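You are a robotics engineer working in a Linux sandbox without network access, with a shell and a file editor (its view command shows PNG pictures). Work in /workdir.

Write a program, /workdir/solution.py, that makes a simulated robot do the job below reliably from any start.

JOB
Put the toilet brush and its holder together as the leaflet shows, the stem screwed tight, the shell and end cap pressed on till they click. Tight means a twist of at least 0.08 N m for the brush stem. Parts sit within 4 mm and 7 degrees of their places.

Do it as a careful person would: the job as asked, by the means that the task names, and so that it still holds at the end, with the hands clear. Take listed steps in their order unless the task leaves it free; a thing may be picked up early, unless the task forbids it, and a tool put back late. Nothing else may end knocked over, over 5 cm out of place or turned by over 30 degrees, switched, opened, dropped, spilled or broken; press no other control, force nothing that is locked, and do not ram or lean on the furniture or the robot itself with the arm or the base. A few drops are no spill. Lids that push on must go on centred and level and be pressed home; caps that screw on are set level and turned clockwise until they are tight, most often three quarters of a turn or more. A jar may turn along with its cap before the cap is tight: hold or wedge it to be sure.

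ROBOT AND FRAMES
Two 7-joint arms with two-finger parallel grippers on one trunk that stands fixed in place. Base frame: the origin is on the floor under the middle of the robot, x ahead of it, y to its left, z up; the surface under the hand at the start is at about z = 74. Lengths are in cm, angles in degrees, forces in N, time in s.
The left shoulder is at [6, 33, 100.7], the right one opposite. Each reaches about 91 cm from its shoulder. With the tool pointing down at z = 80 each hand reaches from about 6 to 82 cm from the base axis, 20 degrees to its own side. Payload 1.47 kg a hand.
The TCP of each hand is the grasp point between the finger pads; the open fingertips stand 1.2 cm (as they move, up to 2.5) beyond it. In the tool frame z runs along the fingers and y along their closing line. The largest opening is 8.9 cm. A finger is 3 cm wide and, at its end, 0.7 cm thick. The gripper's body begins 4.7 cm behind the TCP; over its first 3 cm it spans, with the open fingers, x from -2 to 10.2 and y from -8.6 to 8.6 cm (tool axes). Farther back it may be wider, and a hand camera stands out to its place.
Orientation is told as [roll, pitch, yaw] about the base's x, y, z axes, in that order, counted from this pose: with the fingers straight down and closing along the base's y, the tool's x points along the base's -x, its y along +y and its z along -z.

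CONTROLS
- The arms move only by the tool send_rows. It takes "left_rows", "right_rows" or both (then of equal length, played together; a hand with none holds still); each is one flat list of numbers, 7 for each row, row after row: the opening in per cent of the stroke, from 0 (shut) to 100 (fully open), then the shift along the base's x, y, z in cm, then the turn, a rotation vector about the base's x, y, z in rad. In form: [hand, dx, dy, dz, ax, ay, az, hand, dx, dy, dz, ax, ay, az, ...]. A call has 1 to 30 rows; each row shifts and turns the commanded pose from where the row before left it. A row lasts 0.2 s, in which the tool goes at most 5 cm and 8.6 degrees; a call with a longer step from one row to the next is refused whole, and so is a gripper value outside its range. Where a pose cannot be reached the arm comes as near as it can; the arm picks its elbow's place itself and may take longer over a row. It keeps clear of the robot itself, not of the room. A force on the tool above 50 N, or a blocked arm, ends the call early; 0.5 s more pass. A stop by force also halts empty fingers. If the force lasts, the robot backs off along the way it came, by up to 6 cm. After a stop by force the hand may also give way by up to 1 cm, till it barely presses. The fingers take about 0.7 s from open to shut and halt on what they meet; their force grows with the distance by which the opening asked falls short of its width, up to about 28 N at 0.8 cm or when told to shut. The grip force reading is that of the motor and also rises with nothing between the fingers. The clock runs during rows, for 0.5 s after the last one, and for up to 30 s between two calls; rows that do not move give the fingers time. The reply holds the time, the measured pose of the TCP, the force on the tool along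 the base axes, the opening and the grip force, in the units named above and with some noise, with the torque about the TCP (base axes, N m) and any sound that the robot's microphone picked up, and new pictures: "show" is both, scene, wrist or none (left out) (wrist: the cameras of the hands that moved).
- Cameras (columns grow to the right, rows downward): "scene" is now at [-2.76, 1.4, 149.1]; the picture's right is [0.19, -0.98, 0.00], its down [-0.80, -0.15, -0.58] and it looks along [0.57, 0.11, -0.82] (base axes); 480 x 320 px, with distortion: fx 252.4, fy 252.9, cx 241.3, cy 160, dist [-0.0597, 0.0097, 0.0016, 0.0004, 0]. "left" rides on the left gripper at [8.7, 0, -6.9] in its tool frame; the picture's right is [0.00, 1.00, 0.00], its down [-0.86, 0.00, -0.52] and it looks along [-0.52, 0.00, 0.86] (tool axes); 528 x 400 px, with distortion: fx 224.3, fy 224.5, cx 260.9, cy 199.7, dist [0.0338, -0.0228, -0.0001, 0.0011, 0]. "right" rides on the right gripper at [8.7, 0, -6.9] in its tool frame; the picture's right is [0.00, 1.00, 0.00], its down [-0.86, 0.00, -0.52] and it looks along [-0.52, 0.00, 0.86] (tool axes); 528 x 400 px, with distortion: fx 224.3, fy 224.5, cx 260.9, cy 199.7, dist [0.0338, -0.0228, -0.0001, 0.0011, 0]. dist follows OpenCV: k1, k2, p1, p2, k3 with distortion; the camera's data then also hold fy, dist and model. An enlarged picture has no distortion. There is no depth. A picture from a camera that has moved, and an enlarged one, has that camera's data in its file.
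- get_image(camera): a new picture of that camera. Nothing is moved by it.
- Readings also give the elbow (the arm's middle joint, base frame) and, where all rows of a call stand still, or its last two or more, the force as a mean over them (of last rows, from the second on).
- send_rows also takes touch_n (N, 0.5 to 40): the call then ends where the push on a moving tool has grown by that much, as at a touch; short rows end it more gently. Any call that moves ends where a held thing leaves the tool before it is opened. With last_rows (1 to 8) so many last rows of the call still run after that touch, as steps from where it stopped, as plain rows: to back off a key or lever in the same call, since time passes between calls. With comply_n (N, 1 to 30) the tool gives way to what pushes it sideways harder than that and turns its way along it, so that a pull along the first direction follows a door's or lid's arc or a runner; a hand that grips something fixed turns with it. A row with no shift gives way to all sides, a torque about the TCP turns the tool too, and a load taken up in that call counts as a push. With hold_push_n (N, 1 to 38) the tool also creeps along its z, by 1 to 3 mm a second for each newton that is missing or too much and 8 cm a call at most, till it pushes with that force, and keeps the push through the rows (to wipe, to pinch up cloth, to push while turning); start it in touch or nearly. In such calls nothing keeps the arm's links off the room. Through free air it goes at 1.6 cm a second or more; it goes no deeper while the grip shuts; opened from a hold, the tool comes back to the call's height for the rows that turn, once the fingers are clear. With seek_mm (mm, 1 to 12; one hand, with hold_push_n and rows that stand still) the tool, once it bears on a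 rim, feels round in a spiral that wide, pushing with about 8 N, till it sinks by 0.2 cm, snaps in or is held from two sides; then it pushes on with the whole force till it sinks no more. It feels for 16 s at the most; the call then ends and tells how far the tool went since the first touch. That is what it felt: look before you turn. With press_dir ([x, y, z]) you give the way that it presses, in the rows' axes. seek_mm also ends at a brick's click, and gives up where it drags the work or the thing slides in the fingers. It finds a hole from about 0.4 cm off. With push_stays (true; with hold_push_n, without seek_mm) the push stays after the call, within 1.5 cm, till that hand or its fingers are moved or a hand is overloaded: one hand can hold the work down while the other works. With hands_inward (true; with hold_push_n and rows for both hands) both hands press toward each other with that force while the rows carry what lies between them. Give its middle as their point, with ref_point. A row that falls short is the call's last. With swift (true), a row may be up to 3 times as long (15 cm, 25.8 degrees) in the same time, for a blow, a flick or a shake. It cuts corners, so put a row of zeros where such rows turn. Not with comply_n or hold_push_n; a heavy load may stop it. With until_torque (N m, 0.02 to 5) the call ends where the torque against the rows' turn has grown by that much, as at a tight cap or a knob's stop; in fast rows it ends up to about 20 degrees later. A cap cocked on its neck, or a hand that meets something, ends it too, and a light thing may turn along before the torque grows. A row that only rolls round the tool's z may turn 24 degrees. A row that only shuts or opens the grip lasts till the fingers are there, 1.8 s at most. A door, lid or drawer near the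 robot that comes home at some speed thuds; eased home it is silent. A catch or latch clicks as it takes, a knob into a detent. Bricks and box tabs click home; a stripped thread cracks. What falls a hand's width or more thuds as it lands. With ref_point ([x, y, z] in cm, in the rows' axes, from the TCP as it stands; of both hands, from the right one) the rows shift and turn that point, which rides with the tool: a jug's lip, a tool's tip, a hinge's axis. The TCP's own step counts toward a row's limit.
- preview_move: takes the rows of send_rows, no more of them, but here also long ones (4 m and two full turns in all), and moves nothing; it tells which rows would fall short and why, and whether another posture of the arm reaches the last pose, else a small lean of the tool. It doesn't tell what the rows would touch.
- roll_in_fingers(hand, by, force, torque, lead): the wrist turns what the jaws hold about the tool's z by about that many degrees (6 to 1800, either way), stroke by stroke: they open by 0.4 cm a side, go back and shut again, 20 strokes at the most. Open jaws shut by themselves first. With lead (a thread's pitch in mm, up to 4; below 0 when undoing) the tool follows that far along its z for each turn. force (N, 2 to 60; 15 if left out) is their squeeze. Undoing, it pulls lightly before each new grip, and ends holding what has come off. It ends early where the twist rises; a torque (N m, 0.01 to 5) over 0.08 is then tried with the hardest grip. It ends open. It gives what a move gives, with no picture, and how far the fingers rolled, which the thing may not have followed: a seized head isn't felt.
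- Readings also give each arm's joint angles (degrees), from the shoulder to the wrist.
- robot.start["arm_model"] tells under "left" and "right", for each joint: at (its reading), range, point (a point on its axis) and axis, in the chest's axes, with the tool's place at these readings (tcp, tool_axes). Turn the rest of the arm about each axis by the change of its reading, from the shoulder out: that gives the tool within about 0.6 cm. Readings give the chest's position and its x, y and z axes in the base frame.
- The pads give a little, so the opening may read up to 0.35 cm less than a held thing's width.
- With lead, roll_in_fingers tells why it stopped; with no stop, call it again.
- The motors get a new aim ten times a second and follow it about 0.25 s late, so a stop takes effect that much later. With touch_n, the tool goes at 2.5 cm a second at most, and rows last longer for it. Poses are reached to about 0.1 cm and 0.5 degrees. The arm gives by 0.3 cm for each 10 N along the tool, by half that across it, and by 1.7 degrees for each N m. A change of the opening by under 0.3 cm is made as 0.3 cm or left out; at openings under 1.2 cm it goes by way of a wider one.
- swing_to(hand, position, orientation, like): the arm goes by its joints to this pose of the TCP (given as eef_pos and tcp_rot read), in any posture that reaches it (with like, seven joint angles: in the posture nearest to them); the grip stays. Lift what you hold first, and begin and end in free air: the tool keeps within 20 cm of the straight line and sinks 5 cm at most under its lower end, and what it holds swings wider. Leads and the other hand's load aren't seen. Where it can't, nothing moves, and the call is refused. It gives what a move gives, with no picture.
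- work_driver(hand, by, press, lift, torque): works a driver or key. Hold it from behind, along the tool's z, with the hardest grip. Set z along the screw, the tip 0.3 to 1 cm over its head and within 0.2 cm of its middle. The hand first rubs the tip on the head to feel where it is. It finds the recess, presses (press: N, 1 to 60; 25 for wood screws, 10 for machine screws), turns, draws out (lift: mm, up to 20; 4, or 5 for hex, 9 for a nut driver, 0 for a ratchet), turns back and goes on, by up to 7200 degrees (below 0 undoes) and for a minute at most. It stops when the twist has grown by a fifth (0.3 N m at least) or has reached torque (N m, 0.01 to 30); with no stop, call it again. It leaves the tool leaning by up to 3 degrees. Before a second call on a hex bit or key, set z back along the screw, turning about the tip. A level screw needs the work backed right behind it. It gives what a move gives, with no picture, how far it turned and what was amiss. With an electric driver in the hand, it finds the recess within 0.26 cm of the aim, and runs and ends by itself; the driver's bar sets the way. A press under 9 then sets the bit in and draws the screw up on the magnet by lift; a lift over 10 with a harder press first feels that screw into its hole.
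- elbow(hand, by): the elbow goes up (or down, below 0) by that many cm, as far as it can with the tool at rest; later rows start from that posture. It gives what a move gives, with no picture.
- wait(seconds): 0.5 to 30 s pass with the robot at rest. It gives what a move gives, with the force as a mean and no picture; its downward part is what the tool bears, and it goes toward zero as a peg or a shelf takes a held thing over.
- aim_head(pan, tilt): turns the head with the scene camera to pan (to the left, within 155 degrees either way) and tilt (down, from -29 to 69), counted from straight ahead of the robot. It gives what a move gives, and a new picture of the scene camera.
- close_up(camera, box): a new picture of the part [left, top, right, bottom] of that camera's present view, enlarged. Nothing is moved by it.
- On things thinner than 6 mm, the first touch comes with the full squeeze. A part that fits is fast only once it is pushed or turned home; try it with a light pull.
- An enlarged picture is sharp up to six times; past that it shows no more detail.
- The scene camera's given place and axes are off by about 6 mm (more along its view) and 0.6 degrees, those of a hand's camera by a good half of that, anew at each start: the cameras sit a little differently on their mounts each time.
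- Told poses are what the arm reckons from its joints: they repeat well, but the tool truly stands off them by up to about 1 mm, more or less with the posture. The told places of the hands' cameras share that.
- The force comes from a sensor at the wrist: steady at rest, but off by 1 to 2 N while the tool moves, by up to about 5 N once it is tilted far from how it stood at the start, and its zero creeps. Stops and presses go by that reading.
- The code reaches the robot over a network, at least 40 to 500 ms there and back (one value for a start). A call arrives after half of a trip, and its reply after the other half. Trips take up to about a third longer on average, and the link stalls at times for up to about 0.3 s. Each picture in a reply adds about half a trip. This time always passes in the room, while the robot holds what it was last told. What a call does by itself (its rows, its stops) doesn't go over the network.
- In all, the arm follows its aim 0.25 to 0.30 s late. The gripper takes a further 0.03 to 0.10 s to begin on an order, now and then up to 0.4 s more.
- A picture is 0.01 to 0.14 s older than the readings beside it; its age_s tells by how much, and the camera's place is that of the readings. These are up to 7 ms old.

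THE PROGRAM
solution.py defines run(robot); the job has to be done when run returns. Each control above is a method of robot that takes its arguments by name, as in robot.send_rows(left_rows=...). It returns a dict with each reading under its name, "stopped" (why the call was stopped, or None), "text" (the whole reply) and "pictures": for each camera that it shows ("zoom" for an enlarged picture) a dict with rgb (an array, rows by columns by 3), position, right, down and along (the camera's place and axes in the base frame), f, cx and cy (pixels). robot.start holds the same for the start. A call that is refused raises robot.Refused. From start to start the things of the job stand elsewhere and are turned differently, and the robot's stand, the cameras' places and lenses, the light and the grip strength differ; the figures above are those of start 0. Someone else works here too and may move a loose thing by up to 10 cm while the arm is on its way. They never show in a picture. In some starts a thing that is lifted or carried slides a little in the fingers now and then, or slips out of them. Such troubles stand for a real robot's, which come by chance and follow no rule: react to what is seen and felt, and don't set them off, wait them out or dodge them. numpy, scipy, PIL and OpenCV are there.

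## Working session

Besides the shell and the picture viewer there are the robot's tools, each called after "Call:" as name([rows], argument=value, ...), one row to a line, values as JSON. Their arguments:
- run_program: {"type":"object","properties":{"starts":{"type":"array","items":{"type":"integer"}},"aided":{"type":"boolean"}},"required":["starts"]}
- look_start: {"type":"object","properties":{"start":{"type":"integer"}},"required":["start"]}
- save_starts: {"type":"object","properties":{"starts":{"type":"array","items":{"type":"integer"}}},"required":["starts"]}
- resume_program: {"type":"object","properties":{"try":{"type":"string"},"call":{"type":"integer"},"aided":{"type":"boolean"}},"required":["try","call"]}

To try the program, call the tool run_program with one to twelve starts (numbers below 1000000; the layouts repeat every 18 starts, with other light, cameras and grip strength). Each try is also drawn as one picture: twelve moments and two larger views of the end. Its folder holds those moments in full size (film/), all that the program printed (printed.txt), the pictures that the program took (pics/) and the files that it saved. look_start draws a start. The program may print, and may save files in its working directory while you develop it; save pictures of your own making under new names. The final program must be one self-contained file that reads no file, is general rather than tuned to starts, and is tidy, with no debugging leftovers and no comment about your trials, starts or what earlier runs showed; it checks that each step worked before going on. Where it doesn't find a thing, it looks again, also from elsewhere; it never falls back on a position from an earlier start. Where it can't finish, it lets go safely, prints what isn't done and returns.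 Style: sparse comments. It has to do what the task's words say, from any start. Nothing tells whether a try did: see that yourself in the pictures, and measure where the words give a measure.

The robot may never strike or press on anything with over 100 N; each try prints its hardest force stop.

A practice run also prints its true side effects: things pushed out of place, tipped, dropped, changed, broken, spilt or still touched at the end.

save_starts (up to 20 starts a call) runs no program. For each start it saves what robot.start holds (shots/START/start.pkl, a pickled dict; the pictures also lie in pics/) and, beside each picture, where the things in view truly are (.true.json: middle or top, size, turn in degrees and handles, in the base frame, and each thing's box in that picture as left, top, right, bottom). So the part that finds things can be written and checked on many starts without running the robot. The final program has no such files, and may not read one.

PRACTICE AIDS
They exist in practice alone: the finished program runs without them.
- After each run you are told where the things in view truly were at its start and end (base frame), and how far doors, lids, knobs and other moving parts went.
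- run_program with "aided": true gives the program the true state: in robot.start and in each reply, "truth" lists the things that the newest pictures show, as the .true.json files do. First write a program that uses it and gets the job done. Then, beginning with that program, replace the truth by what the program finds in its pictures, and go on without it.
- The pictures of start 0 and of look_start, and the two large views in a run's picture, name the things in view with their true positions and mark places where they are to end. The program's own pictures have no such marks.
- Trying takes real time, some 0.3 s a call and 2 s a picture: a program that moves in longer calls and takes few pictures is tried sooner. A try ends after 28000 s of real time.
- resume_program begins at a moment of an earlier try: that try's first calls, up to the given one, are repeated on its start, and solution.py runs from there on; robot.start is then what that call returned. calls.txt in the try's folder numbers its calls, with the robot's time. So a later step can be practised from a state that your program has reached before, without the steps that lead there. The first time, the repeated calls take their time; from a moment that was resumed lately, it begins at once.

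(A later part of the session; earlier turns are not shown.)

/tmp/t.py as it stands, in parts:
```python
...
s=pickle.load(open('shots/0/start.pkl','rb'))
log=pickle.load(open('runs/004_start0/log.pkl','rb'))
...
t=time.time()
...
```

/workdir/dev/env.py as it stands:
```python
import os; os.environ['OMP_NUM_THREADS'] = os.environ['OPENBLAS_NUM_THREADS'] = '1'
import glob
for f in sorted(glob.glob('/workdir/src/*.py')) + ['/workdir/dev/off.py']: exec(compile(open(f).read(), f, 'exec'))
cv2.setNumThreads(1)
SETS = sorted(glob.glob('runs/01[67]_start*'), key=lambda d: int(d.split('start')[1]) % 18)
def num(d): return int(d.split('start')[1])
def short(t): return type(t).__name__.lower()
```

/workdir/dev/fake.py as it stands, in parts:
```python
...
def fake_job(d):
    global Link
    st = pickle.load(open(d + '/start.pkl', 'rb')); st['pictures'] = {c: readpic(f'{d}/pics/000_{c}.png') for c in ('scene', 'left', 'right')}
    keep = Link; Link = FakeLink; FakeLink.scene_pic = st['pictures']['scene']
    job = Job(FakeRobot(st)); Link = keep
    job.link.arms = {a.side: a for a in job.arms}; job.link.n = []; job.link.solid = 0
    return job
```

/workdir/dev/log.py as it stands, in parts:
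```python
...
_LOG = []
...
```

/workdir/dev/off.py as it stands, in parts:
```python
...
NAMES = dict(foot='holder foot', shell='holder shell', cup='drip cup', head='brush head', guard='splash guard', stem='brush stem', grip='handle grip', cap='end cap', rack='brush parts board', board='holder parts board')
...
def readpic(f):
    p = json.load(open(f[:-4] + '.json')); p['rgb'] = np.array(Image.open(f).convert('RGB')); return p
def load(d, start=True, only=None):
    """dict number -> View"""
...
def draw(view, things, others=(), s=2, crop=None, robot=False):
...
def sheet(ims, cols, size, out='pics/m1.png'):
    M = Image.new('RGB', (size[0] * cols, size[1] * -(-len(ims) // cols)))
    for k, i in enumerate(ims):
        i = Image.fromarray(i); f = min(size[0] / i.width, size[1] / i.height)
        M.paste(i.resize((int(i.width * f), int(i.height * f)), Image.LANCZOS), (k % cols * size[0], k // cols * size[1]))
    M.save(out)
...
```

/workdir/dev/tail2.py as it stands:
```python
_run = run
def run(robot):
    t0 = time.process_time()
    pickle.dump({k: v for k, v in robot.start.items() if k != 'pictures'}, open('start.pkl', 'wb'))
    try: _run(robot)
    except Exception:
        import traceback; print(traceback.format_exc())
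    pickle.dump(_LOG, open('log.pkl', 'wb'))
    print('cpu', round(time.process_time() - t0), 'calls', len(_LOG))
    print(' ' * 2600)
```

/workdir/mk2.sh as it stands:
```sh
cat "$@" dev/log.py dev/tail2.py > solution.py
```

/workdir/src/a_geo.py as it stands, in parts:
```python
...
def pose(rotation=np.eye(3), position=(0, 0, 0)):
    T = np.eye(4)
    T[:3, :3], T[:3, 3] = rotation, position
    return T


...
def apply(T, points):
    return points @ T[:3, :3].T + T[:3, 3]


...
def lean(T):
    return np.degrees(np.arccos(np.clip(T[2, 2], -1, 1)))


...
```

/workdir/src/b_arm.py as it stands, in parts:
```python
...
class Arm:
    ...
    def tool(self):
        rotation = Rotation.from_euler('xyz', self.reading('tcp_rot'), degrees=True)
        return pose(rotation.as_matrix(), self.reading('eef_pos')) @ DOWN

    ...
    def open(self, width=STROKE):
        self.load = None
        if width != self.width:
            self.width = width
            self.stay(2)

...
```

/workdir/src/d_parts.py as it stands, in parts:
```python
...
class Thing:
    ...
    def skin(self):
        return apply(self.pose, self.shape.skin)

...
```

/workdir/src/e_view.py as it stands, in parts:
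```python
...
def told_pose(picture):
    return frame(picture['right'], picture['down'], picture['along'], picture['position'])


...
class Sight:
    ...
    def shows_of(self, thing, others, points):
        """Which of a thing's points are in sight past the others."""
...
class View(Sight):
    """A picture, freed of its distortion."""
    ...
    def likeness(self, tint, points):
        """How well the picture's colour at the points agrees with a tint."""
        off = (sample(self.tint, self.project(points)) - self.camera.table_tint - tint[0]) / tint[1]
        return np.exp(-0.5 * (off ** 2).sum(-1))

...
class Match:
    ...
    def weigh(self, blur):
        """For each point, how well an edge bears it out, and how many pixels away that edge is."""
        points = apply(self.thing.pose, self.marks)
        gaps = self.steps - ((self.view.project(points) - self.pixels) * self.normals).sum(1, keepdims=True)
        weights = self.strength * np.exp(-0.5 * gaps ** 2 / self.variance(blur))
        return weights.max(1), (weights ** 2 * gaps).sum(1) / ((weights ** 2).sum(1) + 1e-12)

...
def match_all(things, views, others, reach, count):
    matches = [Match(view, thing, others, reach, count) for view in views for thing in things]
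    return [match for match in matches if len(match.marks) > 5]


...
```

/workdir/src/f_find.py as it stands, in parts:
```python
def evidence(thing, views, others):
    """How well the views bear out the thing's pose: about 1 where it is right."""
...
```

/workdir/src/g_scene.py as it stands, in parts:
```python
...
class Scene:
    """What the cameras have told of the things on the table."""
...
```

```bash
cd /workdir && cat >> dev/log.py <<'EOF'
_VIS = []
_N = dict(foot='holder foot', shell='holder shell', cup='drip cup', head='brush head', guard='splash guard', stem='brush stem', grip='handle grip', cap='end cap', rack='brush parts board', board='holder parts board', leaflet='brush leaflet')
_vinit = View.__init__
def _vi(self, *a): _vinit(self, *a); self.n = len(_LOG)
View.__init__ = _vi
def _desc(sc, t, views):
    if t.pose is None: return f'{t.name} NONE'
    tr = [u for e in _LOG[-3:] for u in e[3].get('truth', []) if u['name'] == _N[t.name]]
    return f'{t.name} {t.middle} l{lean(t.pose):.0f} e{evidence(t, views, sc.found):.2f}' + (f' err{(t.middle - tr[-1]["centre"]).round(1)}' if tr else '')
def _wrap(name):
    f = getattr(Scene, name)
    def g(self, things, views, *a, **k):
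        before = {n: t.pose for n, t in self.things.items()}
        r = f(self, things, views, *a, **k); T = things if isinstance(things, list) else [things]
        _VIS.append(dict(fn=name, n=len(_LOG), things=[t.name for t in T], views=[v.n for v in views], before=before, after={n: t.pose for n, t in self.things.items()}, vposes=[v.pose for v in views],
                         cams={c.name: (c.error, c.table_tint) for c in self.cameras.values()}, mounted=[t.name for t in self.mounted], clutter=self.clutter, arm=getattr(a[0], 'side', None) if a else None))
        print(f'  V{len(_VIS) - 1} {name}', ''.join(v.camera.name[0] for v in views), ' ; '.join(_desc(self, t, views) for t in (T if len(T) < 3 else [T[0], self.summit])))
        return r
    setattr(Scene, name, g)
_wrap('measure'); _wrap('search')
def _trace(cls, name, show=lambda *a: ''):
    f = getattr(cls, name)
    def g(self, *a, **k):
        print(f'>> {name}', *[getattr(x, 'name', getattr(x, 'side', '')) for x in a])
        r = f(self, *a, **k)
        if s := show(self, r, *a): print(f'<< {name}', s)
        return r
    setattr(cls, name, g)
for _n in ('attempt', 'hand_over', 'insert', 'press', 'screw', 'survey', 'set_down'):
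    if hasattr(Job, _n): _trace(Job, _n)
_trace(Job, 'take', lambda j, arm, part, c: f'{arm.side} c{c.grasp.cost:.1f} seats{c.grasp.seats} {c.grasp.tool[:3, 3]} {c.grasp.tool[:3, 2]}')
_insp = Scene.inspect
def _in(self, part, *a):
    r = _insp(self, part, *a)
    if part.reversible and r: print('  flip', part.name, part.pose[:3, 2], round(part.certainty, 3))
    return r
Scene.inspect = _in
EOF
sed -i "s/    pickle.dump(_LOG, open('log.pkl', 'wb'))/    pickle.dump(_LOG, open('log.pkl', 'wb')); pickle.dump(_VIS, open('vis.pkl', 'wb'))/" dev/tail2.py
ls src/*.py | tr '\n' ' '; bash mk2.sh src/*.py; python -c "import solution"
```

```text
src/a_geo.py src/b_arm.py src/bb_grasp.py src/c_shape.py src/d_parts.py src/e_view.py src/f_find.py src/g_scene.py src/h_move.py src/i_plan.py src/j_job.py 
```

Call:
run_program(starts=[5,1,14], aided=true)

```text
start 5: the program ran to its end; ended at 504 s after 336 calls; force stops 0; side effects: none; picture: runs/022_start5/film.png
truly, at the start (base frame, cm): holder foot middle [56.7, 25.1, 74.9], turned 66.0 degrees; drip cup middle [58.0, 60.5, 79.6], turned -104.0 degrees; brush head middle [62.8, -10.3, 81.7], turned 39.0 degrees; splash guard middle [69.9, 49.9, 76.0], turned -98.0 degrees; handle grip middle [65.8, 9.3, 78.2], turned 122.0 degrees; holder shell middle [45.7, 45.9, 77.2], turned 93.0 degrees; brush stem middle [68.1, -10.0, 83.0], turned -90.0 degrees; end cap middle [69.5, -5.8, 75.8], turned -32.0 degrees; brush parts board middle [58.1, -4.5, 75.6], turned -90.0 degrees; holder parts board middle [58.2, 58.5, 74.5], turned -89.0 degrees
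truly, at the end (base frame, cm): holder foot middle [56.8, 25.1, 74.9], turned 66.0 degrees; drip cup middle [56.8, 25.0, 81.7], turned -115.0 degrees; brush head middle [56.9, 25.1, 84.2], turned 64.0 degrees; splash guard middle [56.8, 25.1, 87.0], turned -115.0 degrees; handle grip middle [56.9, 25.1, 101.3], turned 100.0 degrees; holder shell middle [56.8, 25.1, 80.1], turned -114.0 degrees; brush stem middle [56.9, 25.1, 98.3], turned 21.0 degrees; end cap middle [56.9, 25.1, 106.6], turned 56.0 degrees
truly, parts that move: yellow display tray left front ear turns from 90 (shut) to 0 (open) degrees: 0 at the start, 0 to 0 on the way, 0 at the end; yellow display tray left inner wall turns from 90 (shut) to 0 (open) degrees: 0 at the start, 0 to 0 on the way, 0 at the end; yellow display tray left wall top turns from 90 (shut) to 0 (open) degrees: 0 at the start, 0 to 0 on the way, 0 at the end; yellow display tray left outer wall turns from 90 (shut) to 0 (open) degrees: 0 at the start, 0 to 0 on the way, 0 at the end; yellow display tray left back ear turns from 90 (shut) to 0 (open) degrees: 0 at the start, 0 to 0 on the way, 0 at the end; yellow display tray front wall turns from 90 (shut) to 0 (open) degrees: 0 at the start, 0 to 0 on the way, 0 at the end

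start 1: the program ran to its end; ended at 570 s after 402 calls; force stops 0; side effects: none; picture: runs/022_start1/film.png
truly, at the start (base frame, cm): holder foot middle [48.2, 15.6, 74.9], turned -48.0 degrees; drip cup middle [46.3, 47.2, 79.6], turned -93.0 degrees; brush head middle [31.3, 7.9, 80.9], turned -104.0 degrees; splash guard middle [53.7, 34.0, 75.7], turned 112.0 degrees; handle grip middle [64.7, -10.3, 75.1], turned -97.0 degrees; holder shell middle [40.4, 33.4, 77.3], turned -26.0 degrees; brush stem middle [54.0, -17.0, 83.0], turned -99.0 degrees; end cap middle [39.2, -25.7, 75.0], turned -21.0 degrees; brush parts board middle [45.0, -9.9, 75.6], turned -99.0 degrees; cistern block box middle [61.0, -33.5, 78.1], turned -86.0 degrees; cistern block box middle [70.0, -33.0, 78.1], turned -96.0 degrees; brush leaflet middle [74.6, 20.3, 87.3], turned -87.0 degrees; holder parts board middle [46.3, 47.2, 74.5], turned -93.0 degrees; yellow display tray left front ear middle [56.1, -48.9, 74.1], turned to 0.0 degrees (shut 90.0, open 0.0); yellow display tray left inner wall middle [65.5, -43.1, 74.1], turned to 0.0 degrees (shut 90.0, open 0.0)
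truly, at the end (base frame, cm): holder foot middle [48.2, 15.6, 74.9], turned -49.0 degrees; drip cup middle [48.2, 15.6, 81.7], turned 129.0 degrees; brush head middle [48.4, 15.6, 84.2], turned -50.0 degrees; splash guard middle [48.3, 15.6, 87.0], turned 130.0 degrees; handle grip middle [48.4, 15.6, 101.3], turned -30.0 degrees; holder shell middle [48.2, 15.6, 80.1], turned -49.0 degrees; brush stem middle [48.4, 15.6, 98.3], turned 7.0 degrees; end cap middle [48.4, 15.6, 106.6], turned 25.0 degrees; cistern block box middle [61.0, -33.5, 78.1], turned -86.0 degrees; holder parts board middle [46.3, 47.2, 74.5], turned -93.0 degrees; yellow display tray left front ear middle [56.1, -48.9, 74.1], turned to 0.0 degrees (shut 90.0, open 0.0); bleach ticket middle [53.6, 77.2, 77.1], turned -90.0 degrees
truly, parts that move: yellow display tray left front ear turns from 90 (shut) to 0 (open) degrees: 0 at the start, 0 to 0 on the way, 0 at the end; yellow display tray left inner wall turns from 90 (shut) to 0 (open) degrees: 0 at the start, 0 to 0 on the way, 0 at the end; yellow display tray left wall top turns from 90 (shut) to 0 (open) degrees: 0 at the start, 0 to 0 on the way, 0 at the end; yellow display tray left outer wall turns from 90 (shut) to 0 (open) degrees: 0 at the start, 0 to 0 on the way, 0 at the end; yellow display tray left back ear turns from 90 (shut) to 0 (open) degrees: 0 at the start, 0 to 0 on the way, 0 at the end; yellow display tray front wall turns from 90 (shut) to 0 (open) degrees: 0 at the start, 0 to 0 on the way, 0 at the end

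start 14: the program ran to its end; ended at 844 s after 502 calls; force stops 3, the hardest at 50 N; side effects: brush knob is still touched; picture: runs/022_start14/film.png
truly, at the start (base frame, cm): holder foot middle [52.6, 6.6, 74.9], turned 97.0 degrees; drip cup middle [48.3, 44.8, 79.6], turned 48.0 degrees; brush head middle [40.1, -32.5, 81.0], turned -51.0 degrees; splash guard middle [59.9, 40.1, 76.0], turned 84.0 degrees; handle grip middle [48.9, -24.3, 79.0], turned -80.0 degrees; holder shell middle [48.4, 21.7, 76.9], turned 123.0 degrees; brush stem middle [56.0, -23.4, 83.0], turned -100.0 degrees; end cap middle [66.9, -17.5, 75.0], turned 70.0 degrees; cistern block box middle [61.0, -38.5, 78.1], turned -86.0 degrees; brush parts board middle [47.1, -16.3, 75.6], turned -100.0 degrees; cistern block box middle [70.0, -38.0, 78.1], turned -96.0 degrees; yellow display tray left front ear middle [56.1, -53.9, 74.1], turned to 0.0 degrees (shut 90.0, open 0.0); yellow display tray left inner wall middle [65.5, -48.1, 74.1], turned to 0.0 degrees (shut 90.0, open 0.0); yellow display tray left wall top middle [65.5, -51.0, 74.1], turned to 0.0 degrees (shut 90.0, open 0.0)
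truly, at the end (base frame, cm): holder foot middle [52.0, 9.5, 74.9], turned 106.0 degrees; drip cup middle [52.1, 9.5, 81.7], turned -75.0 degrees; brush head middle [52.1, 9.4, 84.2], turned -76.0 degrees; splash guard middle [52.1, 9.3, 87.7], turned 132.0 degrees; handle grip middle [52.1, 9.4, 103.3], turned -77.0 degrees; holder shell middle [52.0, 9.5, 80.1], turned 107.0 degrees; brush stem middle [52.1, 9.4, 98.3], turned 161.0 degrees; end cap middle [52.2, 9.1, 110.0], turned -84.0 degrees; brush leaflet middle [77.1, 15.6, 87.3], turned -90.0 degrees; bleach ticket middle [53.6, 72.2, 77.1], turned -90.0 degrees; holder parts board middle [45.6, 41.9, 74.5], turned -93.0 degrees
truly, parts that move: yellow display tray left front ear turns from 90 (shut) to 0 (open) degrees: 0 at the start, 0 to 0 on the way, 0 at the end; yellow display tray left inner wall turns from 90 (shut) to 0 (open) degrees: 0 at the start, 0 to 0 on the way, 0 at the end; yellow display tray left wall top turns from 90 (shut) to 0 (open) degrees: 0 at the start, 0 to 0 on the way, 0 at the end; yellow display tray left outer wall turns from 90 (shut) to 0 (open) degrees: 0 at the start, 0 to 0 on the way, 0 at the end; yellow display tray front wall turns from 90 (shut) to 0 (open) degrees: 0 at the start, 0 to 0 on the way, 0 at the end; yellow display tray left back ear turns from 90 (shut) to 0 (open) degrees: 0 at the start, 0 to 0 on the way, 0 at the end
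```

```bash
cd /workdir; cat > lg.sh <<'EOF'
# lg.sh run  : story without the calls
grep -v -E '^ #|^ *$' runs/$1/printed.txt | cut -c1-${2:-170}
EOF
cat > sm.sh <<'EOF'
for d in runs/$1_*; do echo "== $d: $(grep -E '^[a-zA-Z]|Error' $d/printed.txt | cut -c1-110 | uniq -c | sed 's/^ *1 //; s/^ *//' | tr '\n' '|')"; done
EOF
bash sm.sh 022; bash lg.sh 022_start14 | sed -n 13,140p
```

```text
== runs/022_start1: guard: it slipped out of the fingers|grip: it slipped out of the fingers|solution.py:1343: UserWarning: Gimbal lock detected. Setting third angle to zero since it is not possible to u|The brush and its holder are put together.|cpu 49 calls 402|
== runs/022_start14: 6 cup: it did not go in|cap: the holder is not where it was|cap: it does not show where it should|cap: the holder is not where it was|cap: it does not show where it should|4 cap: the holder is not where it was|cap: it does not show where it should|Stopped: the cap could not be put in its place. Not done: cap.|cpu 51 calls 501|
== runs/022_start5: The brush and its holder are put together.|cpu 45 calls 336|
  V11 measure lrs foot [52.58  6.46 74.92] l0 e1.17 err[-0.  -0.1  0. ]
>> attempt shell
  V12 measure lrs shell [48.39 21.61 77.06] l90 e1.15 err[-0.  -0.1  0.2]
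  flip shell [ 0.84  0.55 -0.  ] 0.096
>> take shell 
  V13 measure lrs shell [48.35 21.47 77.05] l90 e1.05 err[-0.1 -0.2  0.1]
  flip shell [ 0.84  0.55 -0.  ] 0.201
<< take left c0.5 seatsTrue [ 0.    2.75 10.5 ] [ 0.  0. -1.]
>> insert left shell
  V14 measure lrs shell [52.44  6.37 82.65] l1 e0.70 err[-0.1 -0.1  0.1] ; foot [52.49  6.43 74.99] l0 e0.82 err[-0.1 -0.2  0.1]
>> press shell 
  V15 measure lrs shell [52.59  6.33 80.16] l0 e0.61 err[-0.  -0.3 -0. ] ; foot [52.57  6.36 75.01] l0 e0.90 err[-0.  -0.2  0.1]
  V16 measure lrs shell [52.59  6.48 80.14] l0 e0.74 err[-0.  -0.1  0. ] ; foot [52.59  6.51 75.  ] l0 e1.06 err[-0.  -0.1  0.1]
>> attempt cup
  V17 measure lrs cup [48.43 44.71 79.67] l0 e1.12 err[ 0.1 -0.1  0.1]
  flip cup [-0.  0.  1.] 0.461
>> take cup 
  V18 measure lrs cup [48.49 44.63 79.73] l0 e0.96 err[ 0.2 -0.2  0.1]
  flip cup [ 0. -0.  1.] 0.98
<< take left c0.0 seatsTrue [-0.    0.    9.88] [ 0.  0. -1.]
>> insert left cup
  V19 measure lrs cup [52.66  6.2  92.73] l2 e1.01 err[-0.  -0.2  0.1] ; shell [52.55  6.44 80.18] l0 e0.64 err[-0.  -0.2  0.1]
  V20 measure lrs cup [52.48  6.42 91.  ] l0 e1.02 err[-0.  -0.2  0.1] ; shell [52.53  6.45 80.2 ] l0 e0.70 err[-0.1 -0.1  0.1]
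cup: it did not go in
>> attempt cup
>> insert left cup
  V21 measure lrs cup [52.55  5.99 92.78] l4 e1.03 err[-0.1 -0.2  0.1] ; shell [52.41  6.86 80.19] l0 e0.65 err[-0.1 -0.1  0.1]
  V22 measure lrs cup [52.44  6.83 91.06] l0 e1.08 err[-0.1 -0.2  0.1] ; shell [52.41  6.86 80.22] l0 e0.67 err[-0.1 -0.1  0.1]
cup: it did not go in
>> attempt cup
>> insert left cup
  V23 measure lrs cup [52.47  6.44 92.82] l4 e1.00 err[-0.1 -0.2  0.1] ; shell [52.4   7.83 80.22] l0 e0.66 err[-0.1 -0.2  0.1]
  V24 measure lrs cup [52.41  7.81 91.06] l0 e1.08 err[-0.1 -0.2  0.1] ; shell [52.43  7.81 80.19] l0 e0.68 err[-0.1 -0.2  0.1]
cup: it did not go in
>> attempt cup
>> insert left cup
  V25 measure lrs cup [52.41  7.34 92.69] l4 e1.02 err[-0.1 -0.2  0.1] ; shell [52.58  7.85 80.22] l0 e0.66 err[-0.  -0.2  0.1]
  V26 measure lrs cup [52.56  7.82 90.99] l0 e1.09 err[-0.  -0.2  0.1] ; shell [52.54  7.83 80.19] l0 e0.66 err[-0.1 -0.2  0.1]
cup: it did not go in
>> attempt cup
>> insert left cup
  V27 measure lrs cup [52.58  7.54 92.65] l1 e0.98 err[-0.1 -0.2  0. ] ; shell [52.23  8.66 80.18] l0 e0.64 err[-0.1 -0.1  0.1]
  V28 measure lrs cup [52.18  8.67 90.98] l0 e1.02 err[-0.1 -0.1  0.1] ; shell [52.21  8.63 80.22] l0 e0.69 err[-0.1 -0.2  0.1]
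cup: it did not go in
>> attempt cup
>> insert left cup
  V29 measure lrs cup [52.22  8.42 92.7 ] l1 e0.98 err[-0.1 -0.2  0.1] ; shell [52.38  8.46 80.24] l0 e0.65 err[-0.  -0.1  0.1]
cup: it did not go in
>> attempt cup
>> insert left cup
  V30 measure lrs cup [52.29  8.35 92.7 ] l2 e0.97 err[-0.1 -0.2  0.1] ; shell [52.35  8.8  80.25] l0 e0.64 err[-0.1 -0.1  0.2]
  V31 measure lrs cup [52.25  9.19 81.73] l0 e1.21 err[-0.  -0.1  0. ] ; shell [52.24  9.13 80.12] l0 e0.63 err[ 0.  -0.1  0. ]
>> attempt head
  V32 measure lrs head [ 40.01 -32.54  81.04] l1 e1.01 err[-0.1 -0.   0. ]
>> take head 
  V33 measure lrs head [ 40.13 -32.66  80.96] l0 e1.01 err[ 0.  -0.2 -0. ]
<< take right c0.0 seatsTrue [-0.   -0.   12.31] [ 0.  0. -1.]
>> insert right head
  V34 measure lrs head [52.42  9.02 96.13] l1 e1.00 err[ 0.  -0.1  0.1] ; cup [52.25  9.23 81.77] l0 e1.02 err[-0.  -0.1  0.1]
  V35 measure lrs head [52.03  9.25 94.28] l1 e0.90 err[-0.2 -0.2  0.1] ; cup [52.24  9.24 81.72] l0 e1.00 err[-0.1 -0.1  0. ]
  V36 measure lrs head [52.47  9.23 94.23] l1 e0.92 err[-0.  -0.1  0. ] ; cup [52.29  9.23 81.74] l0 e1.01 err[-0.  -0.1  0. ]
  V37 measure lrs head [52.33  9.21 94.24] l0 e0.87 err[-0.1 -0.1  0. ] ; cup [52.3   9.24 81.74] l0 e0.99 err[ 0.  -0.1  0. ]
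  V38 measure lrs head [52.22  9.23 84.25] l1 e1.31 err[ 0.  -0.1  0. ] ; cup [52.23  9.11 81.74] l0 e1.25 err[ 0.  -0.1  0. ]
>> attempt guard
  V39 measure lrs guard [59.99 40.   76.18] l0 e1.04 err[ 0.1 -0.1  0.2]
>> take guard 
  V40 measure lrs guard [60.03 39.84 76.13] l0 e1.03 err[ 0.1 -0.3  0.1]
<< take left c0.3 seatsTrue [-0.   -0.    3.73] [ 0.  0. -1.]
>> insert left guard
  V41 measure lrs guard [52.13  8.81 94.87] l0 e0.97 err[ 0.1 -0.3  0.1] ; head [52.33  9.   84.28] l0 e1.18 err[ 0.1 -0.3  0.1]
  V42 measure lrs guard [52.3   9.05 87.11] l0 e1.07 err[ 0.  -0.1  0.1] ; head [52.19  9.19 84.23] l0 e1.05 err[-0.  -0.1  0. ]
>> attempt stem
  V43 measure lrs stem [ 55.91 -23.5   83.12] l0 e1.15 err[-0.1 -0.1  0.1]
>> take stem 
  V44 measure lrs stem [ 56.13 -23.58  83.04] l0 e1.17 err[ 0.1 -0.2  0. ]
<< take right c0.3 seatsFalse [1.69 0.   9.92] [-0.94  0.   -0.34]
>> hand_over right 
>> take stem 
  V45 measure lrs stem [44.12 -4.12 87.74] l48 e1.27 err[ 0.2 -0.1 -0.1]
<< take left c0.0 seatsTrue [-0.   0.  16.1] [ 0.  0. -1.]
>> insert left stem
  V46 measure lrs stem [ 52.38   8.85 101.88] l0 e1.16 err[ 0.1 -0.3 -0. ] ; head [52.24  9.04 84.24] l0 e1.11 err[ 0.  -0.3  0. ]
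>> screw left stem
  V47 measure lrs stem [52.03  9.22 98.3 ] l0 e1.10 err[ 0.  -0.2  0. ] ; head [52.01  9.27 84.21] l0 e0.74 err[ 0.  -0.1  0. ]
>> attempt grip
  V48 measure lrs grip [ 48.75 -24.42  79.21] l0 e1.17 err[-0.1 -0.1  0.2]
>> take grip 
  V49 measure lrs grip [ 48.83 -24.55  79.18] l0 e1.13 err[-0.1 -0.3  0.2]
<< take left c0.4 seatsTrue [0.31 0.   7.65] [-0.34  0.   -0.94]
>> insert left grip
  V50 measure lrs grip [ 51.9    9.01 113.38] l0 e1.16 err[-0.  -0.3  0.1] ; stem [52.03  9.18 98.3 ] l0 e1.25 err[ 0.  -0.2 -0. ]
  V51 measure lrs grip [ 52.11   9.22 101.4 ] l1 e0.57 err[ 0.  -0.2 -1.9] ; stem [52.13  9.2  98.36] l1 e0.58 err[ 0.  -0.2  0.1]
>> attempt cap
  V52 measure lrs cap [ 66.71 -17.56  75.2 ] l0 e0.97 err[-0.2 -0.1  0.2]
  flip cap [-0. -0.  1.] 0.556
>> take cap 
  V53 measure lrs cap [ 66.91 -17.61  75.11] l0 e0.99 err[ 0.  -0.1  0.1]
  flip cap [ 0. -0.  1.] 1.007
<< take right c1.2 seatsTrue [0.18 0.   3.19] [ 0.34  0.   -0.94]
>> insert right cap
  V54 measure lrs cap [ 52.21   9.22 110.19] l1 e0.88 err[-0.1 -0.2  0.1] ; stem [52.13  9.2  98.36] l1 e0.23 err[ 0.  -0.2  0.1]
  V55 measure lrs foot [52.22  8.81 75.  ] l0 e0.65 err[ 0.2 -0.7  0.1] ; stem [52.09  9.26 98.3 ] l0 e1.17 err[-0.  -0.1  0. ]
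cap: the holder is not where it was
>> attempt cap
>> insert right cap
  V56 measure lrs cap [ 52.1    9.15 110.01] l0 e0.10 err[-0.2  0.1 -0.1] ; stem [52.09  9.26 98.3 ] l0 e0.11 err[-0.  -0.1  0. ]
cap: it does not show where it should
>> attempt cap
>> insert right cap
  V57 measure lrs cap [ 51.99   9.25 110.2 ] l1 e0.88 err[-0.1 -0.1  0.1] ; stem [52.09  9.26 98.3 ] l0 e0.27 err[-0.  -0.1  0. ]
  V58 measure lrs foot [51.98  9.48 75.02] l0 e1.05 err[-0.  -0.   0.1] ; stem [52.08  9.23 98.28] l0 e1.16 err[-0.  -0.2 -0. ]
cap: the holder is not where it was
>> attempt cap
>> insert right cap
  V59 measure lrs cap [ 52.05   9.21 109.92] l0 e0.08 err[-0.2  0.1 -0.1] ; stem [52.08  9.23 98.28] l0 e0.12 err[-0.  -0.2 -0. ]
cap: it does not show where it should
>> attempt cap
>> insert right cap
  V60 measure lrs cap [ 52.05   9.26 110.05] l1 e0.93 err[-0.  -0.1  0.1] ; stem [52.08  9.23 98.28] l0 e0.30 err[-0.  -0.2 -0. ]
  V61 measure lrs foot [51.98  9.48 75.04] l0 e1.05 err[-0.  -0.   0.1] ; stem [52.08  9.24 98.27] l0 e1.15 err[-0.  -0.2 -0. ]
cap: the holder is not where it was
>> attempt cap
>> insert right cap
  V62 measure lrs cap [ 51.99   9.22 110.09] l0 e0.94 err[-0.  -0.2  0.1] ; stem [52.08  9.24 98.27] l0 e0.25 err[-0.  -0.2 -0. ]
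  V63 measure lrs foot [52.    9.45 75.04] l0 e1.06 err[-0.  -0.   0.1] ; stem [52.1   9.21 98.28] l0 e1.27 err[-0.  -0.2 -0. ]
cap: the holder is not where it was
>> attempt cap
>> insert right cap
```

```bash
cd /workdir && cat > seg.sh <<'EOF'
# seg.sh run Va Vb : calls between two vision entries
awk "/^  V$2 /{p=1} p{print} /^  V$3 /{exit}" runs/$1/printed.txt | grep -v ' pic ' | sed "s/, 'press_dir': \[0, 0, -1\]//; s/the force on the tool changed by as much as was asked/TOUCH/; s/hold_push_n/push/; s/'//g; s/, /,/g" | cut -c1-${4:-220}
EOF
cat > tr.py <<'EOF'
import pickle, sys
L = pickle.load(open(f'runs/{sys.argv[1]}/log.pkl', 'rb')); last = {}
for e in L:
    for t in e[3].get('truth', []):
        if any(a in t['name'] for a in sys.argv[2:]):
            k = (t['centre'], t['yaw'], t['tilt']); o = last.get(t['name'])
            if not o or max(abs(a - b) for a, b in zip(o[0], k[0])) > .25 or abs(o[1] - k[1]) > 3 or abs(o[2] - k[2]) > 2: print(e[0], t['name'], *k); last[t['name']] = k
EOF
bash seg.sh 022_start14 19 23; python tr.py 022_start14 guard | tail -6; bash seg.sh 022_start14 46 47;  bash seg.sh 022_start14 50 51
```

```text
  V19 measure lrs cup [52.66  6.2  92.73] l2 e1.01 err[-0.  -0.2  0.1] ; shell [52.55  6.44 80.18] l0 e0.64 err[-0.  -0.2  0.1]
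 #123 t146 send3 L  [52.58,6.6,96.01] [1.8,0.2,97.1] F [0.0,-0.1,-1.0] op 5.79 
  V20 measure lrs cup [52.48  6.42 91.  ] l0 e1.02 err[-0.  -0.2  0.1] ; shell [52.53  6.45 80.2 ] l0 e0.70 err[-0.1 -0.1  0.1]
 #127 t147 send2 L  [52.7,6.63,96.0] [1.8,0.2,97.1] F [-0.2,0.0,-0.5] op 5.79 
 #128 t152 send22 L {touch_n: 5} [52.67,6.65,87.38] [1.3,0.0,97.1] F [-0.4,0.6,0.5] op 5.79 stopped in row 22 (left hand): TOUCH; the commanded pose now lies on the rows line,as far along as the tool got
 #129 t153 send3 L {touch_n: 5} [52.67,6.66,87.38] [1.4,0.0,97.1] F [-0.2,0.5,0.4] op 5.79 stopped in row 2 (left hand): TOUCH; the commanded pose now lies on the rows line,as far along as the tool got
 #130 t170 send5 L {push: 10,seek_mm: 3} [52.47,6.51,87.37] [1.7,0.0,99.2] F [4.4,7.3,6.4] op 5.79 the left tool went since the first touch: [-0.19,-0.14,0.02]
 #131 t187 send5 L {push: 10,seek_mm: 5} [52.48,6.71,87.58] [5.2,1.8,96.8] F [-4.8,-7.5,10.0] op 5.79 the left tool went since the first touch: [0.0,0.22,0.22]
 #132 t189 send7 L  [53.01,7.51,97.49] [1.3,-0.5,97.2] F [-0.1,-0.1,-0.8] op 5.79 
cup: it did not go in
>> attempt cup
 #133 t190 swin L  [52.54,6.47,97.84] [0.0,-0.1,97.3] F [0.2,0.4,-0.6] op 5.79 
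 #134 t191 send2 L  [52.51,6.43,97.8] [0.0,-0.1,96.8] F [-0.1,0.0,-0.6] op 5.79 
>> insert left cup
  V21 measure lrs cup [52.55  5.99 92.78] l4 e1.03 err[-0.1 -0.2  0.1] ; shell [52.41  6.86 80.19] l0 e0.65 err[-0.1 -0.1  0.1]
 #138 t193 send3 L  [52.54,6.98,96.11] [1.2,-3.7,95.9] F [0.1,0.2,-0.5] op 5.79 
  V22 measure lrs cup [52.44  6.83 91.06] l0 e1.08 err[-0.1 -0.2  0.1] ; shell [52.41  6.86 80.22] l0 e0.67 err[-0.1 -0.1  0.1]
 #142 t194 send2 L  [52.53,6.99,96.07] [1.2,-3.7,96.0] F [0.2,0.3,-0.3] op 5.79 
 #143 t199 send22 L {touch_n: 5} [52.58,7.0,87.38] [1.4,-3.7,96.0] F [-0.4,0.3,0.5] op 5.79 stopped in row 22 (left hand): TOUCH; the commanded pose now lies on the rows line,as far along as the tool got
 #144 t200 send3 L {touch_n: 5} [52.58,7.0,87.36] [1.6,-3.6,95.9] F [-0.2,0.4,0.5] op 5.79 stopped in row 3 (left hand): TOUCH; the commanded pose now lies on the rows line,as far along as the tool got
 #145 t217 send5 L {push: 10,seek_mm: 3} [52.69,6.98,87.35] [2.2,-3.9,96.2] F [-3.1,2.2,6.5] op 5.79 the left tool went since the first touch: [0.1,-0.01,-0.01]
 #146 t230 send5 L {push: 10,seek_mm: 5} [52.79,8.05,87.36] [1.8,-3.4,99.3] F [2.0,-5.1,5.0] op 5.79 the left tool went since the first touch: [0.09,1.05,0.03]
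 #147 t232 send7 L  [52.35,7.46,97.61] [1.6,-4.3,96.1] F [-0.3,0.0,-0.7] op 5.79 
cup: it did not go in
>> attempt cup
 #148 t233 swin L  [52.42,6.86,97.84] [0.2,-0.1,97.2] F [0.0,-0.4,-0.7] op 5.79 
 #149 t234 send2 L  [52.44,6.89,97.87] [0.1,0.2,97.2] F [0.0,0.4,-0.8] op 5.79 
>> insert left cup
  V23 measure lrs cup [52.47  6.44 92.82] l4 e1.00 err[-0.1 -0.2  0.1] ; shell [52.4   7.83 80.22] l0 e0.66 err[-0.1 -0.2  0.1]
287 splash guard [59.4, 23.5, 90.3] 94.0 0
288 splash guard [52.0, 9.1, 100.7] 105.0 0
289 splash guard [52.0, 9.1, 94.8] 105.0 0
293 splash guard [52.2, 9.4, 93.0] 105.0 0
294 splash guard [52.3, 9.2, 87.0] 105.0 0
355 splash guard [52.2, 9.3, 87.7] 135.0 0
  V46 measure lrs stem [ 52.38   8.85 101.88] l0 e1.16 err[ 0.1 -0.3 -0. ] ; head [52.24  9.04 84.24] l0 e1.11 err[ 0.  -0.3  0. ]
 #351 t612 send3 L  [52.03,9.39,107.96] [0.2,-0.1,158.0] F [0.4,0.0,-0.5] op 1.2 stops so far: 2,the hardest at 50 N
 #352 t613 send6 L {touch_n: 5} [52.11,9.26,106.39] [0.2,0.0,158.0] F [0.4,0.0,0.7] op 1.2 stops so far: 2,the hardest at 50 N | stopped in row 6 (left hand): TOUCH; the commanded pose now lies on the rows line,as far al
 #353 t614 send2 L {touch_n: 5} [52.12,9.25,106.39] [0.2,0.0,158.0] F [0.3,0.0,0.9] op 1.2 stops so far: 2,the hardest at 50 N | stopped in row 2 (left hand): TOUCH; the commanded pose now lies on the rows line,as far al
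>> screw left stem
 #354 t616 send3 L  [52.24,9.06,106.45] [0.0,-0.1,150.0] F [0.3,-0.2,-0.9] op 1.2 stops so far: 2,the hardest at 50 N
 #355 t621 roll L {by: 1440,lead: 1,torque: 0.11} [52.25,9.05,106.43] [0.0,0.0,89.1] F [0.2,-0.1,-1.1] op 1.2 stops so far: 3,the hardest at 50 N | stopped: the force on the tool passed its limit at 50 N (the readings ar
 #356 t680 roll L {by: 1440,lead: 1,torque: 0.11} [52.32,9.03,106.21] [0.3,0.0,-1.1] F [0.3,0.2,-0.1] op 1.89 stops so far: 3,the hardest at 50 N | fingers rolled: 990.0 | strokes: 7
 #357 t700 roll L {by: 1440,lead: 1,torque: 0.11} [52.3,8.96,106.15] [-0.2,-0.2,147.0] F [0.3,0.4,-0.1] op 1.89 stops so far: 3,the hardest at 50 N | fingers rolled: 18.0 | strokes: 2 | stopped: the twist at the wrist ro
 #358 t701 send2 L  [52.3,8.96,106.15] [-0.2,-0.2,147.0] F [0.4,0.2,-0.1] op 3.15 stops so far: 3,the hardest at 50 N
 #359 t702 send4 L  [52.3,8.93,111.14] [-0.2,-0.3,147.0] F [0.1,0.2,-0.1] op 3.15 stops so far: 3,the hardest at 50 N
 #360 t704 swin L  [50.77,40.16,111.74] [4.7,-10.0,-140.3] F [0.2,-0.3,-0.3] op 3.15 stops so far: 3,the hardest at 50 N
 #361 t706 swin L  [34.09,60.16,113.14] [0.0,-23.9,-67.9] F [-0.4,-0.1,-0.4] op 3.15 stops so far: 3,the hardest at 50 N
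 #362 t707 send2 L  [34.11,60.13,113.02] [-0.1,-23.8,-68.1] F [-0.2,0.0,-0.3] op 3.15 stops so far: 3,the hardest at 50 N
 #363 t708 send2 L  [34.11,60.13,113.03] [-0.1,-23.8,-68.1] F [0.0,0.0,-0.2] op 8.88 stops so far: 3,the hardest at 50 N
  V47 measure lrs stem [52.03  9.22 98.3 ] l0 e1.10 err[ 0.  -0.2  0. ] ; head [52.01  9.27 84.21] l0 e0.74 err[ 0.  -0.1  0. ]
  V50 measure lrs grip [ 51.9    9.01 113.38] l0 e1.16 err[-0.  -0.3  0.1] ; stem [52.03  9.18 98.3 ] l0 e1.25 err[ 0.  -0.2 -0. ]
 #388 t733 send3 L  [51.77,9.58,114.83] [-0.1,20.0,141.6] F [-0.5,-0.1,-0.7] op 2.31 stops so far: 3,the hardest at 50 N
 #389 t734 send24 L {touch_n: 5} [51.9,9.57,113.89] [-0.1,20.2,141.6] F [-0.6,0.1,-0.2] op 2.31 stops so far: 3,the hardest at 50 N | stopped in row 5 (left hand): TOUCH; the commanded pose now lies on the rows line,as f
 #390 t735 send22 L {touch_n: 5} [51.85,9.58,113.87] [-0.2,20.6,141.5] F [-0.4,0.1,-0.2] op 2.31 stops so far: 3,the hardest at 50 N | stopped in row 3 (left hand): TOUCH; the commanded pose now lies on the rows line,as 
 #391 t741 send24 L  [52.15,9.48,106.89] [-0.5,21.8,141.6] F [-1.2,1.1,22.3] op 2.31 stops so far: 3,the hardest at 50 N
 #392 t743 send8 L {push: 22} [52.1,9.52,106.67] [-0.5,21.8,141.6] F [-0.6,0.5,20.8] op 2.31 stops so far: 3,the hardest at 50 N
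 #393 t744 send2 L  [52.11,9.53,106.7] [-0.5,21.8,141.6] F [-0.6,0.1,-0.3] op 4.32 stops so far: 3,the hardest at 50 N
 #394 t746 send4 L  [50.39,10.66,109.38] [-0.2,20.2,141.7] F [-0.3,0.2,-0.4] op 4.32 stops so far: 3,the hardest at 50 N
 #395 t747 send3 L  [50.36,10.62,115.35] [-0.2,20.2,141.6] F [-0.7,0.3,-0.4] op 4.32 stops so far: 3,the hardest at 50 N
 #396 t749 swin L  [52.25,31.23,113.54] [11.2,6.7,-166.2] F [-0.1,0.2,-0.3] op 4.32 stops so far: 3,the hardest at 50 N
 #397 t750 swin L  [45.74,48.49,112.78] [11.1,-10.2,-117.9] F [-0.3,0.3,-0.5] op 4.32 stops so far: 3,the hardest at 50 N
 #398 t752 swin L  [34.09,60.2,113.09] [0.2,-24.0,-68.2] F [-0.3,0.0,-0.1] op 4.32 stops so far: 3,the hardest at 50 N
 #399 t752 send2 L  [34.11,60.13,113.13] [-0.4,-23.8,-67.6] F [-0.2,-0.1,-0.3] op 4.32 stops so far: 3,the hardest at 50 N
 #400 t754 send2 L  [34.11,60.13,113.13] [-0.4,-23.8,-67.6] F [0.1,0.0,-0.2] op 8.85 stops so far: 3,the hardest at 50 N
  V51 measure lrs grip [ 52.11   9.22 101.4 ] l1 e0.57 err[ 0.  -0.2 -1.9] ; stem [52.13  9.2  98.36] l1 e0.58 err[ 0.  -0.2  0.1]
```

```bash
cd /workdir && python tr.py 022_start14 head stem foot | awk '$1>345' | head -20; grep -E "passed its limit" runs/022_start14/printed.txt | cut -c1-420; for r in 5 1; do grep -E -B3 " roll " runs/022_start$r/printed.txt | cut -c1-250; done; ls runs/022_start14/film; grep -n "pic" runs/022_start14/printed.txt | awk '{print NR, $2}' | grep -E "#(348|349|350|364|365|366|401|402|403)$"; ls runs/022_start14/pics | tail -3
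```

```text
346 brush stem [48.6, 11.0, 106.3] 153.0 0
347 brush stem [52.3, 9.1, 101.9] 154.0 0
351 brush stem [52.1, 9.4, 100.1] 154.0 0
352 brush stem [52.2, 9.2, 98.6] 154.0 0
354 brush head [52.3, 9.1, 84.2] -78.0 0
354 brush stem [52.3, 9.0, 98.6] 146.0 0
355 holder foot [52.0, 9.5, 74.9] 107.0 0
355 brush head [52.1, 9.4, 84.4] -73.0 1
355 brush stem [52.2, 9.1, 98.8] 84.0 1
356 brush head [52.1, 9.4, 84.2] -77.0 0
356 brush stem [52.1, 9.4, 98.3] 175.0 0
357 brush stem [52.0, 9.4, 98.3] 161.0 0
391 brush stem [52.3, 9.3, 98.2] 161.0 1
 #191 t369 send5 L {'hold_push_n': 10, 'press_dir': [0, 0, -1], 'seek_mm': 5} [52.46, 8.68, 87.41] [0.1, -0.8, 100.0] F [0.5, 0.9, 0.1] op 5.79 the left tool went since the first touch: [0.1, -0.07, 0.06] | stops so far: 1, the hardest at 50 N | stopped in row 5 (left hand): the force on the tool passed its limit at 50 N (the readings are from after the stop); the commanded pose is now the measured one
 #212 t433 send5 L {'hold_push_n': 10, 'press_dir': [0, 0, -1], 'seek_mm': 3} [52.3, 8.98, 87.44] [0.0, 2.6, 100.9] F [0.6, 0.4, 0.3] op 5.79 the left tool went since the first touch: [-0.17, -0.09, 0.07] | stops so far: 2, the hardest at 50 N | stopped in row 5 (left hand): the force on the tool passed its limit at 50 N (the readings are from after the stop); the commanded pose is now the measured one
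 #355 t621 roll L {'by': 1440, 'lead': 1, 'torque': 0.11} [52.25, 9.05, 106.43] [0.0, 0.0, 89.1] F [0.2, -0.1, -1.1] op 1.2 stops so far: 3, the hardest at 50 N | stopped: the force on the tool passed its limit at 50 N (the readings are from after the stop); the commanded pose is now the measured one | fingers rolled: 60.0 | strokes: 2
 #246 t320 send3 L {'touch_n': 5} [56.87, 25.14, 106.52] [0.2, -0.2, 173.0] F [0.0, -0.1, 0.0] op 1.19 stopped in row 3 (left hand): the force on the tool changed by as much as was asked; the commanded pose now lies on the row's line, as far along as
>> screw left stem
 #247 t321 send2 L  [56.94, 25.12, 106.52] [0.2, -0.3, 171.0] F [-0.4, 0.2, 0.2] op 1.19 
 #248 t397 roll L {'by': 1440, 'lead': 1, 'torque': 0.11} [56.97, 25.2, 106.27] [0.0, -0.1, -148.0] F [0.0, -0.2, -0.6] op 1.87 fingers rolled: 1085.0 | strokes: 9 | stopped: the twist at the wrist rose to the torque asked for
 #273 t342 send3 L {'touch_n': 5} [48.25, 15.6, 106.56] [0.0, 0.1, 155.7] F [0.1, -0.2, 0.9] op 1.2 stopped in row 3 (left hand): the force on the tool changed by as much as was asked; the commanded pose now lies on the row's line, as far along as th
>> screw left stem
 #274 t343 send4 L  [48.28, 15.64, 106.53] [-0.1, 0.1, 140.1] F [-0.2, 0.0, 0.3] op 1.2 
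 #275 t402 roll L {'by': 1440, 'lead': 1, 'torque': 0.11} [48.45, 15.71, 106.15] [-0.2, 0.0, 9.9] F [-0.5, -0.4, 0.4] op 1.89 fingers rolled: 1030.0 | strokes: 7
 #276 t422 roll L {'by': 1440, 'lead': 1, 'torque': 0.11} [48.43, 15.68, 106.12] [0.3, 0.4, 157.7] F [-0.3, 0.0, 0.4] op 1.89 fingers rolled: 21.0 | strokes: 2 | stopped: the twist at the wrist rose to the torque asked for
00_0s.png
01_18s.png
02_51s.png
03_84s.png
04_110s.png
05_142s.png
06_230s.png
07_307s.png
08_398s.png
09_503s.png
10_754s.png
11_844s.png
122 #348
123 #349
124 #350
125 #364
126 #365
127 #366
137 #401
138 #402
139 #403
548_zoom.png
549_zoom.json
549_zoom.png
```

```bash
cd /workdir && cat > dev/rp.py <<'EOF'
exec(open('dev/env.py').read()); exec(open('dev/fake.py').read())
import warnings; warnings.filterwarnings('ignore', message='Gimbal')
class Replay:
    def __init__(s, run):
        s.d = d = 'runs/' + run; s.log = pickle.load(open(d + '/log.pkl', 'rb')); s.vis = pickle.load(open(d + '/vis.pkl', 'rb'))
        files = [f for f in sorted(glob.glob(f'{d}/pics/*.png'), key=lambda f: int(f.split('/')[-1].split('_')[0])) if '/000_' not in f]
        s.files = dict(zip([e[0] for e in s.log if e[4]], files))
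        s.job = fake_job(d); s.sc = s.job.scene; s.cams = {c.name: c for c in s.sc.cameras.values()}
        s.cams['scene'].mount = told_pose(readpic(files[0]))
    def view(s, n):
        e = s.log[n - 1]; s.job.link.readings.update(e[3])
        return View(s.cams[e[2]['camera']], readpic(s.files[n]), s.sc.figures)
    def at(s, k, when='before'):
        v = s.vis[k]
        for n, (e, t) in v['cams'].items(): s.cams[n].error, s.cams[n].table_tint = e, t
        s.sc.mounted = [s.sc.things[n] for n in v['mounted']]; s.sc.clutter = v['clutter']
        for n, t in s.sc.things.items():
            t.pose = v[when][n]
            if isinstance(t, Part): t.freedom = MOUNTED if t in s.sc.mounted else LOOSE
        views = [s.view(n) for n in v['views']]
        if when == 'after':
            for w, p in zip(views, v['vposes']): w.pose = p
        s.arm = s.job.link.arms.get(v['arm'])
        return [s.sc.things[n] for n in v['things']], views
    def truth(s, k, name):
        n = s.vis[k]['n']; tr = [u for e in s.log[n - 3:n] for u in e[3].get('truth', []) if u['name'] == NAMES[name]]
        return tr[-1] if tr else None
def parts_of(thing, views, others):
    out = []
    for m in match_all([thing], views, others, 0.1, 200):
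        inside = apply(thing.pose, thing.shape.skin[:150]); inside = inside[m.view.shows_of(thing, others, inside)]
        out.append(f'{m.view.camera.name[0]} sh{m.share:.2f} ed{m.weigh(0.03)[0].mean() / thing.clarity:.2f} co{m.view.likeness(thing.tint, inside).mean() if len(inside) else 0:.2f}')
    return ' | '.join(out)
if __name__ == '__main__':
    R = Replay(sys.argv[1]); ims = []
    for k in map(int, sys.argv[2:]):
        things, views = R.at(k, 'after'); things = [t for t in things if t.pose is not None]
        for t in things: print(k, t.name, parts_of(t, views, R.sc.found))
        row = [draw(v, things, R.sc.found, s=1.5, robot=True) for v in views][-6:]
        ims += row + [np.zeros((10, 10, 3), np.uint8)] * (-len(row) % 3)
    sheet(ims, 3, (500, 378))
EOF
python dev/rp.py 022_start14 15 16 56
```

```text
15 shell l sh0.88 ed0.95 co0.16 | r sh0.65 ed1.03 co0.14 | s sh0.69 ed1.20 co0.11
15 foot l sh0.52 ed1.21 co0.42 | r sh0.64 ed0.93 co0.25 | s sh0.65 ed1.02 co0.36
16 shell l sh0.82 ed1.00 co0.34 | r sh0.78 ed1.04 co0.16 | s sh0.81 ed1.25 co0.13
16 foot l sh0.67 ed1.07 co0.67 | r sh0.64 ed1.10 co0.42 | s sh0.66 ed1.18 co0.67
56 cap l sh0.47 ed0.23 co0.13 | r sh0.61 ed0.19 co0.06 | s sh0.42 ed0.18 co0.09
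56 foot 
56 shell 
56 cup 
56 head 
56 guard 
56 stem l sh0.14 ed0.04 co0.00 | r sh0.16 ed0.05 co0.00 | s sh0.32 ed0.33 co0.22
56 grip l sh0.75 ed0.65 co0.49 | r sh0.70 ed0.76 co0.69 | s sh0.88 ed0.69 co0.57
```

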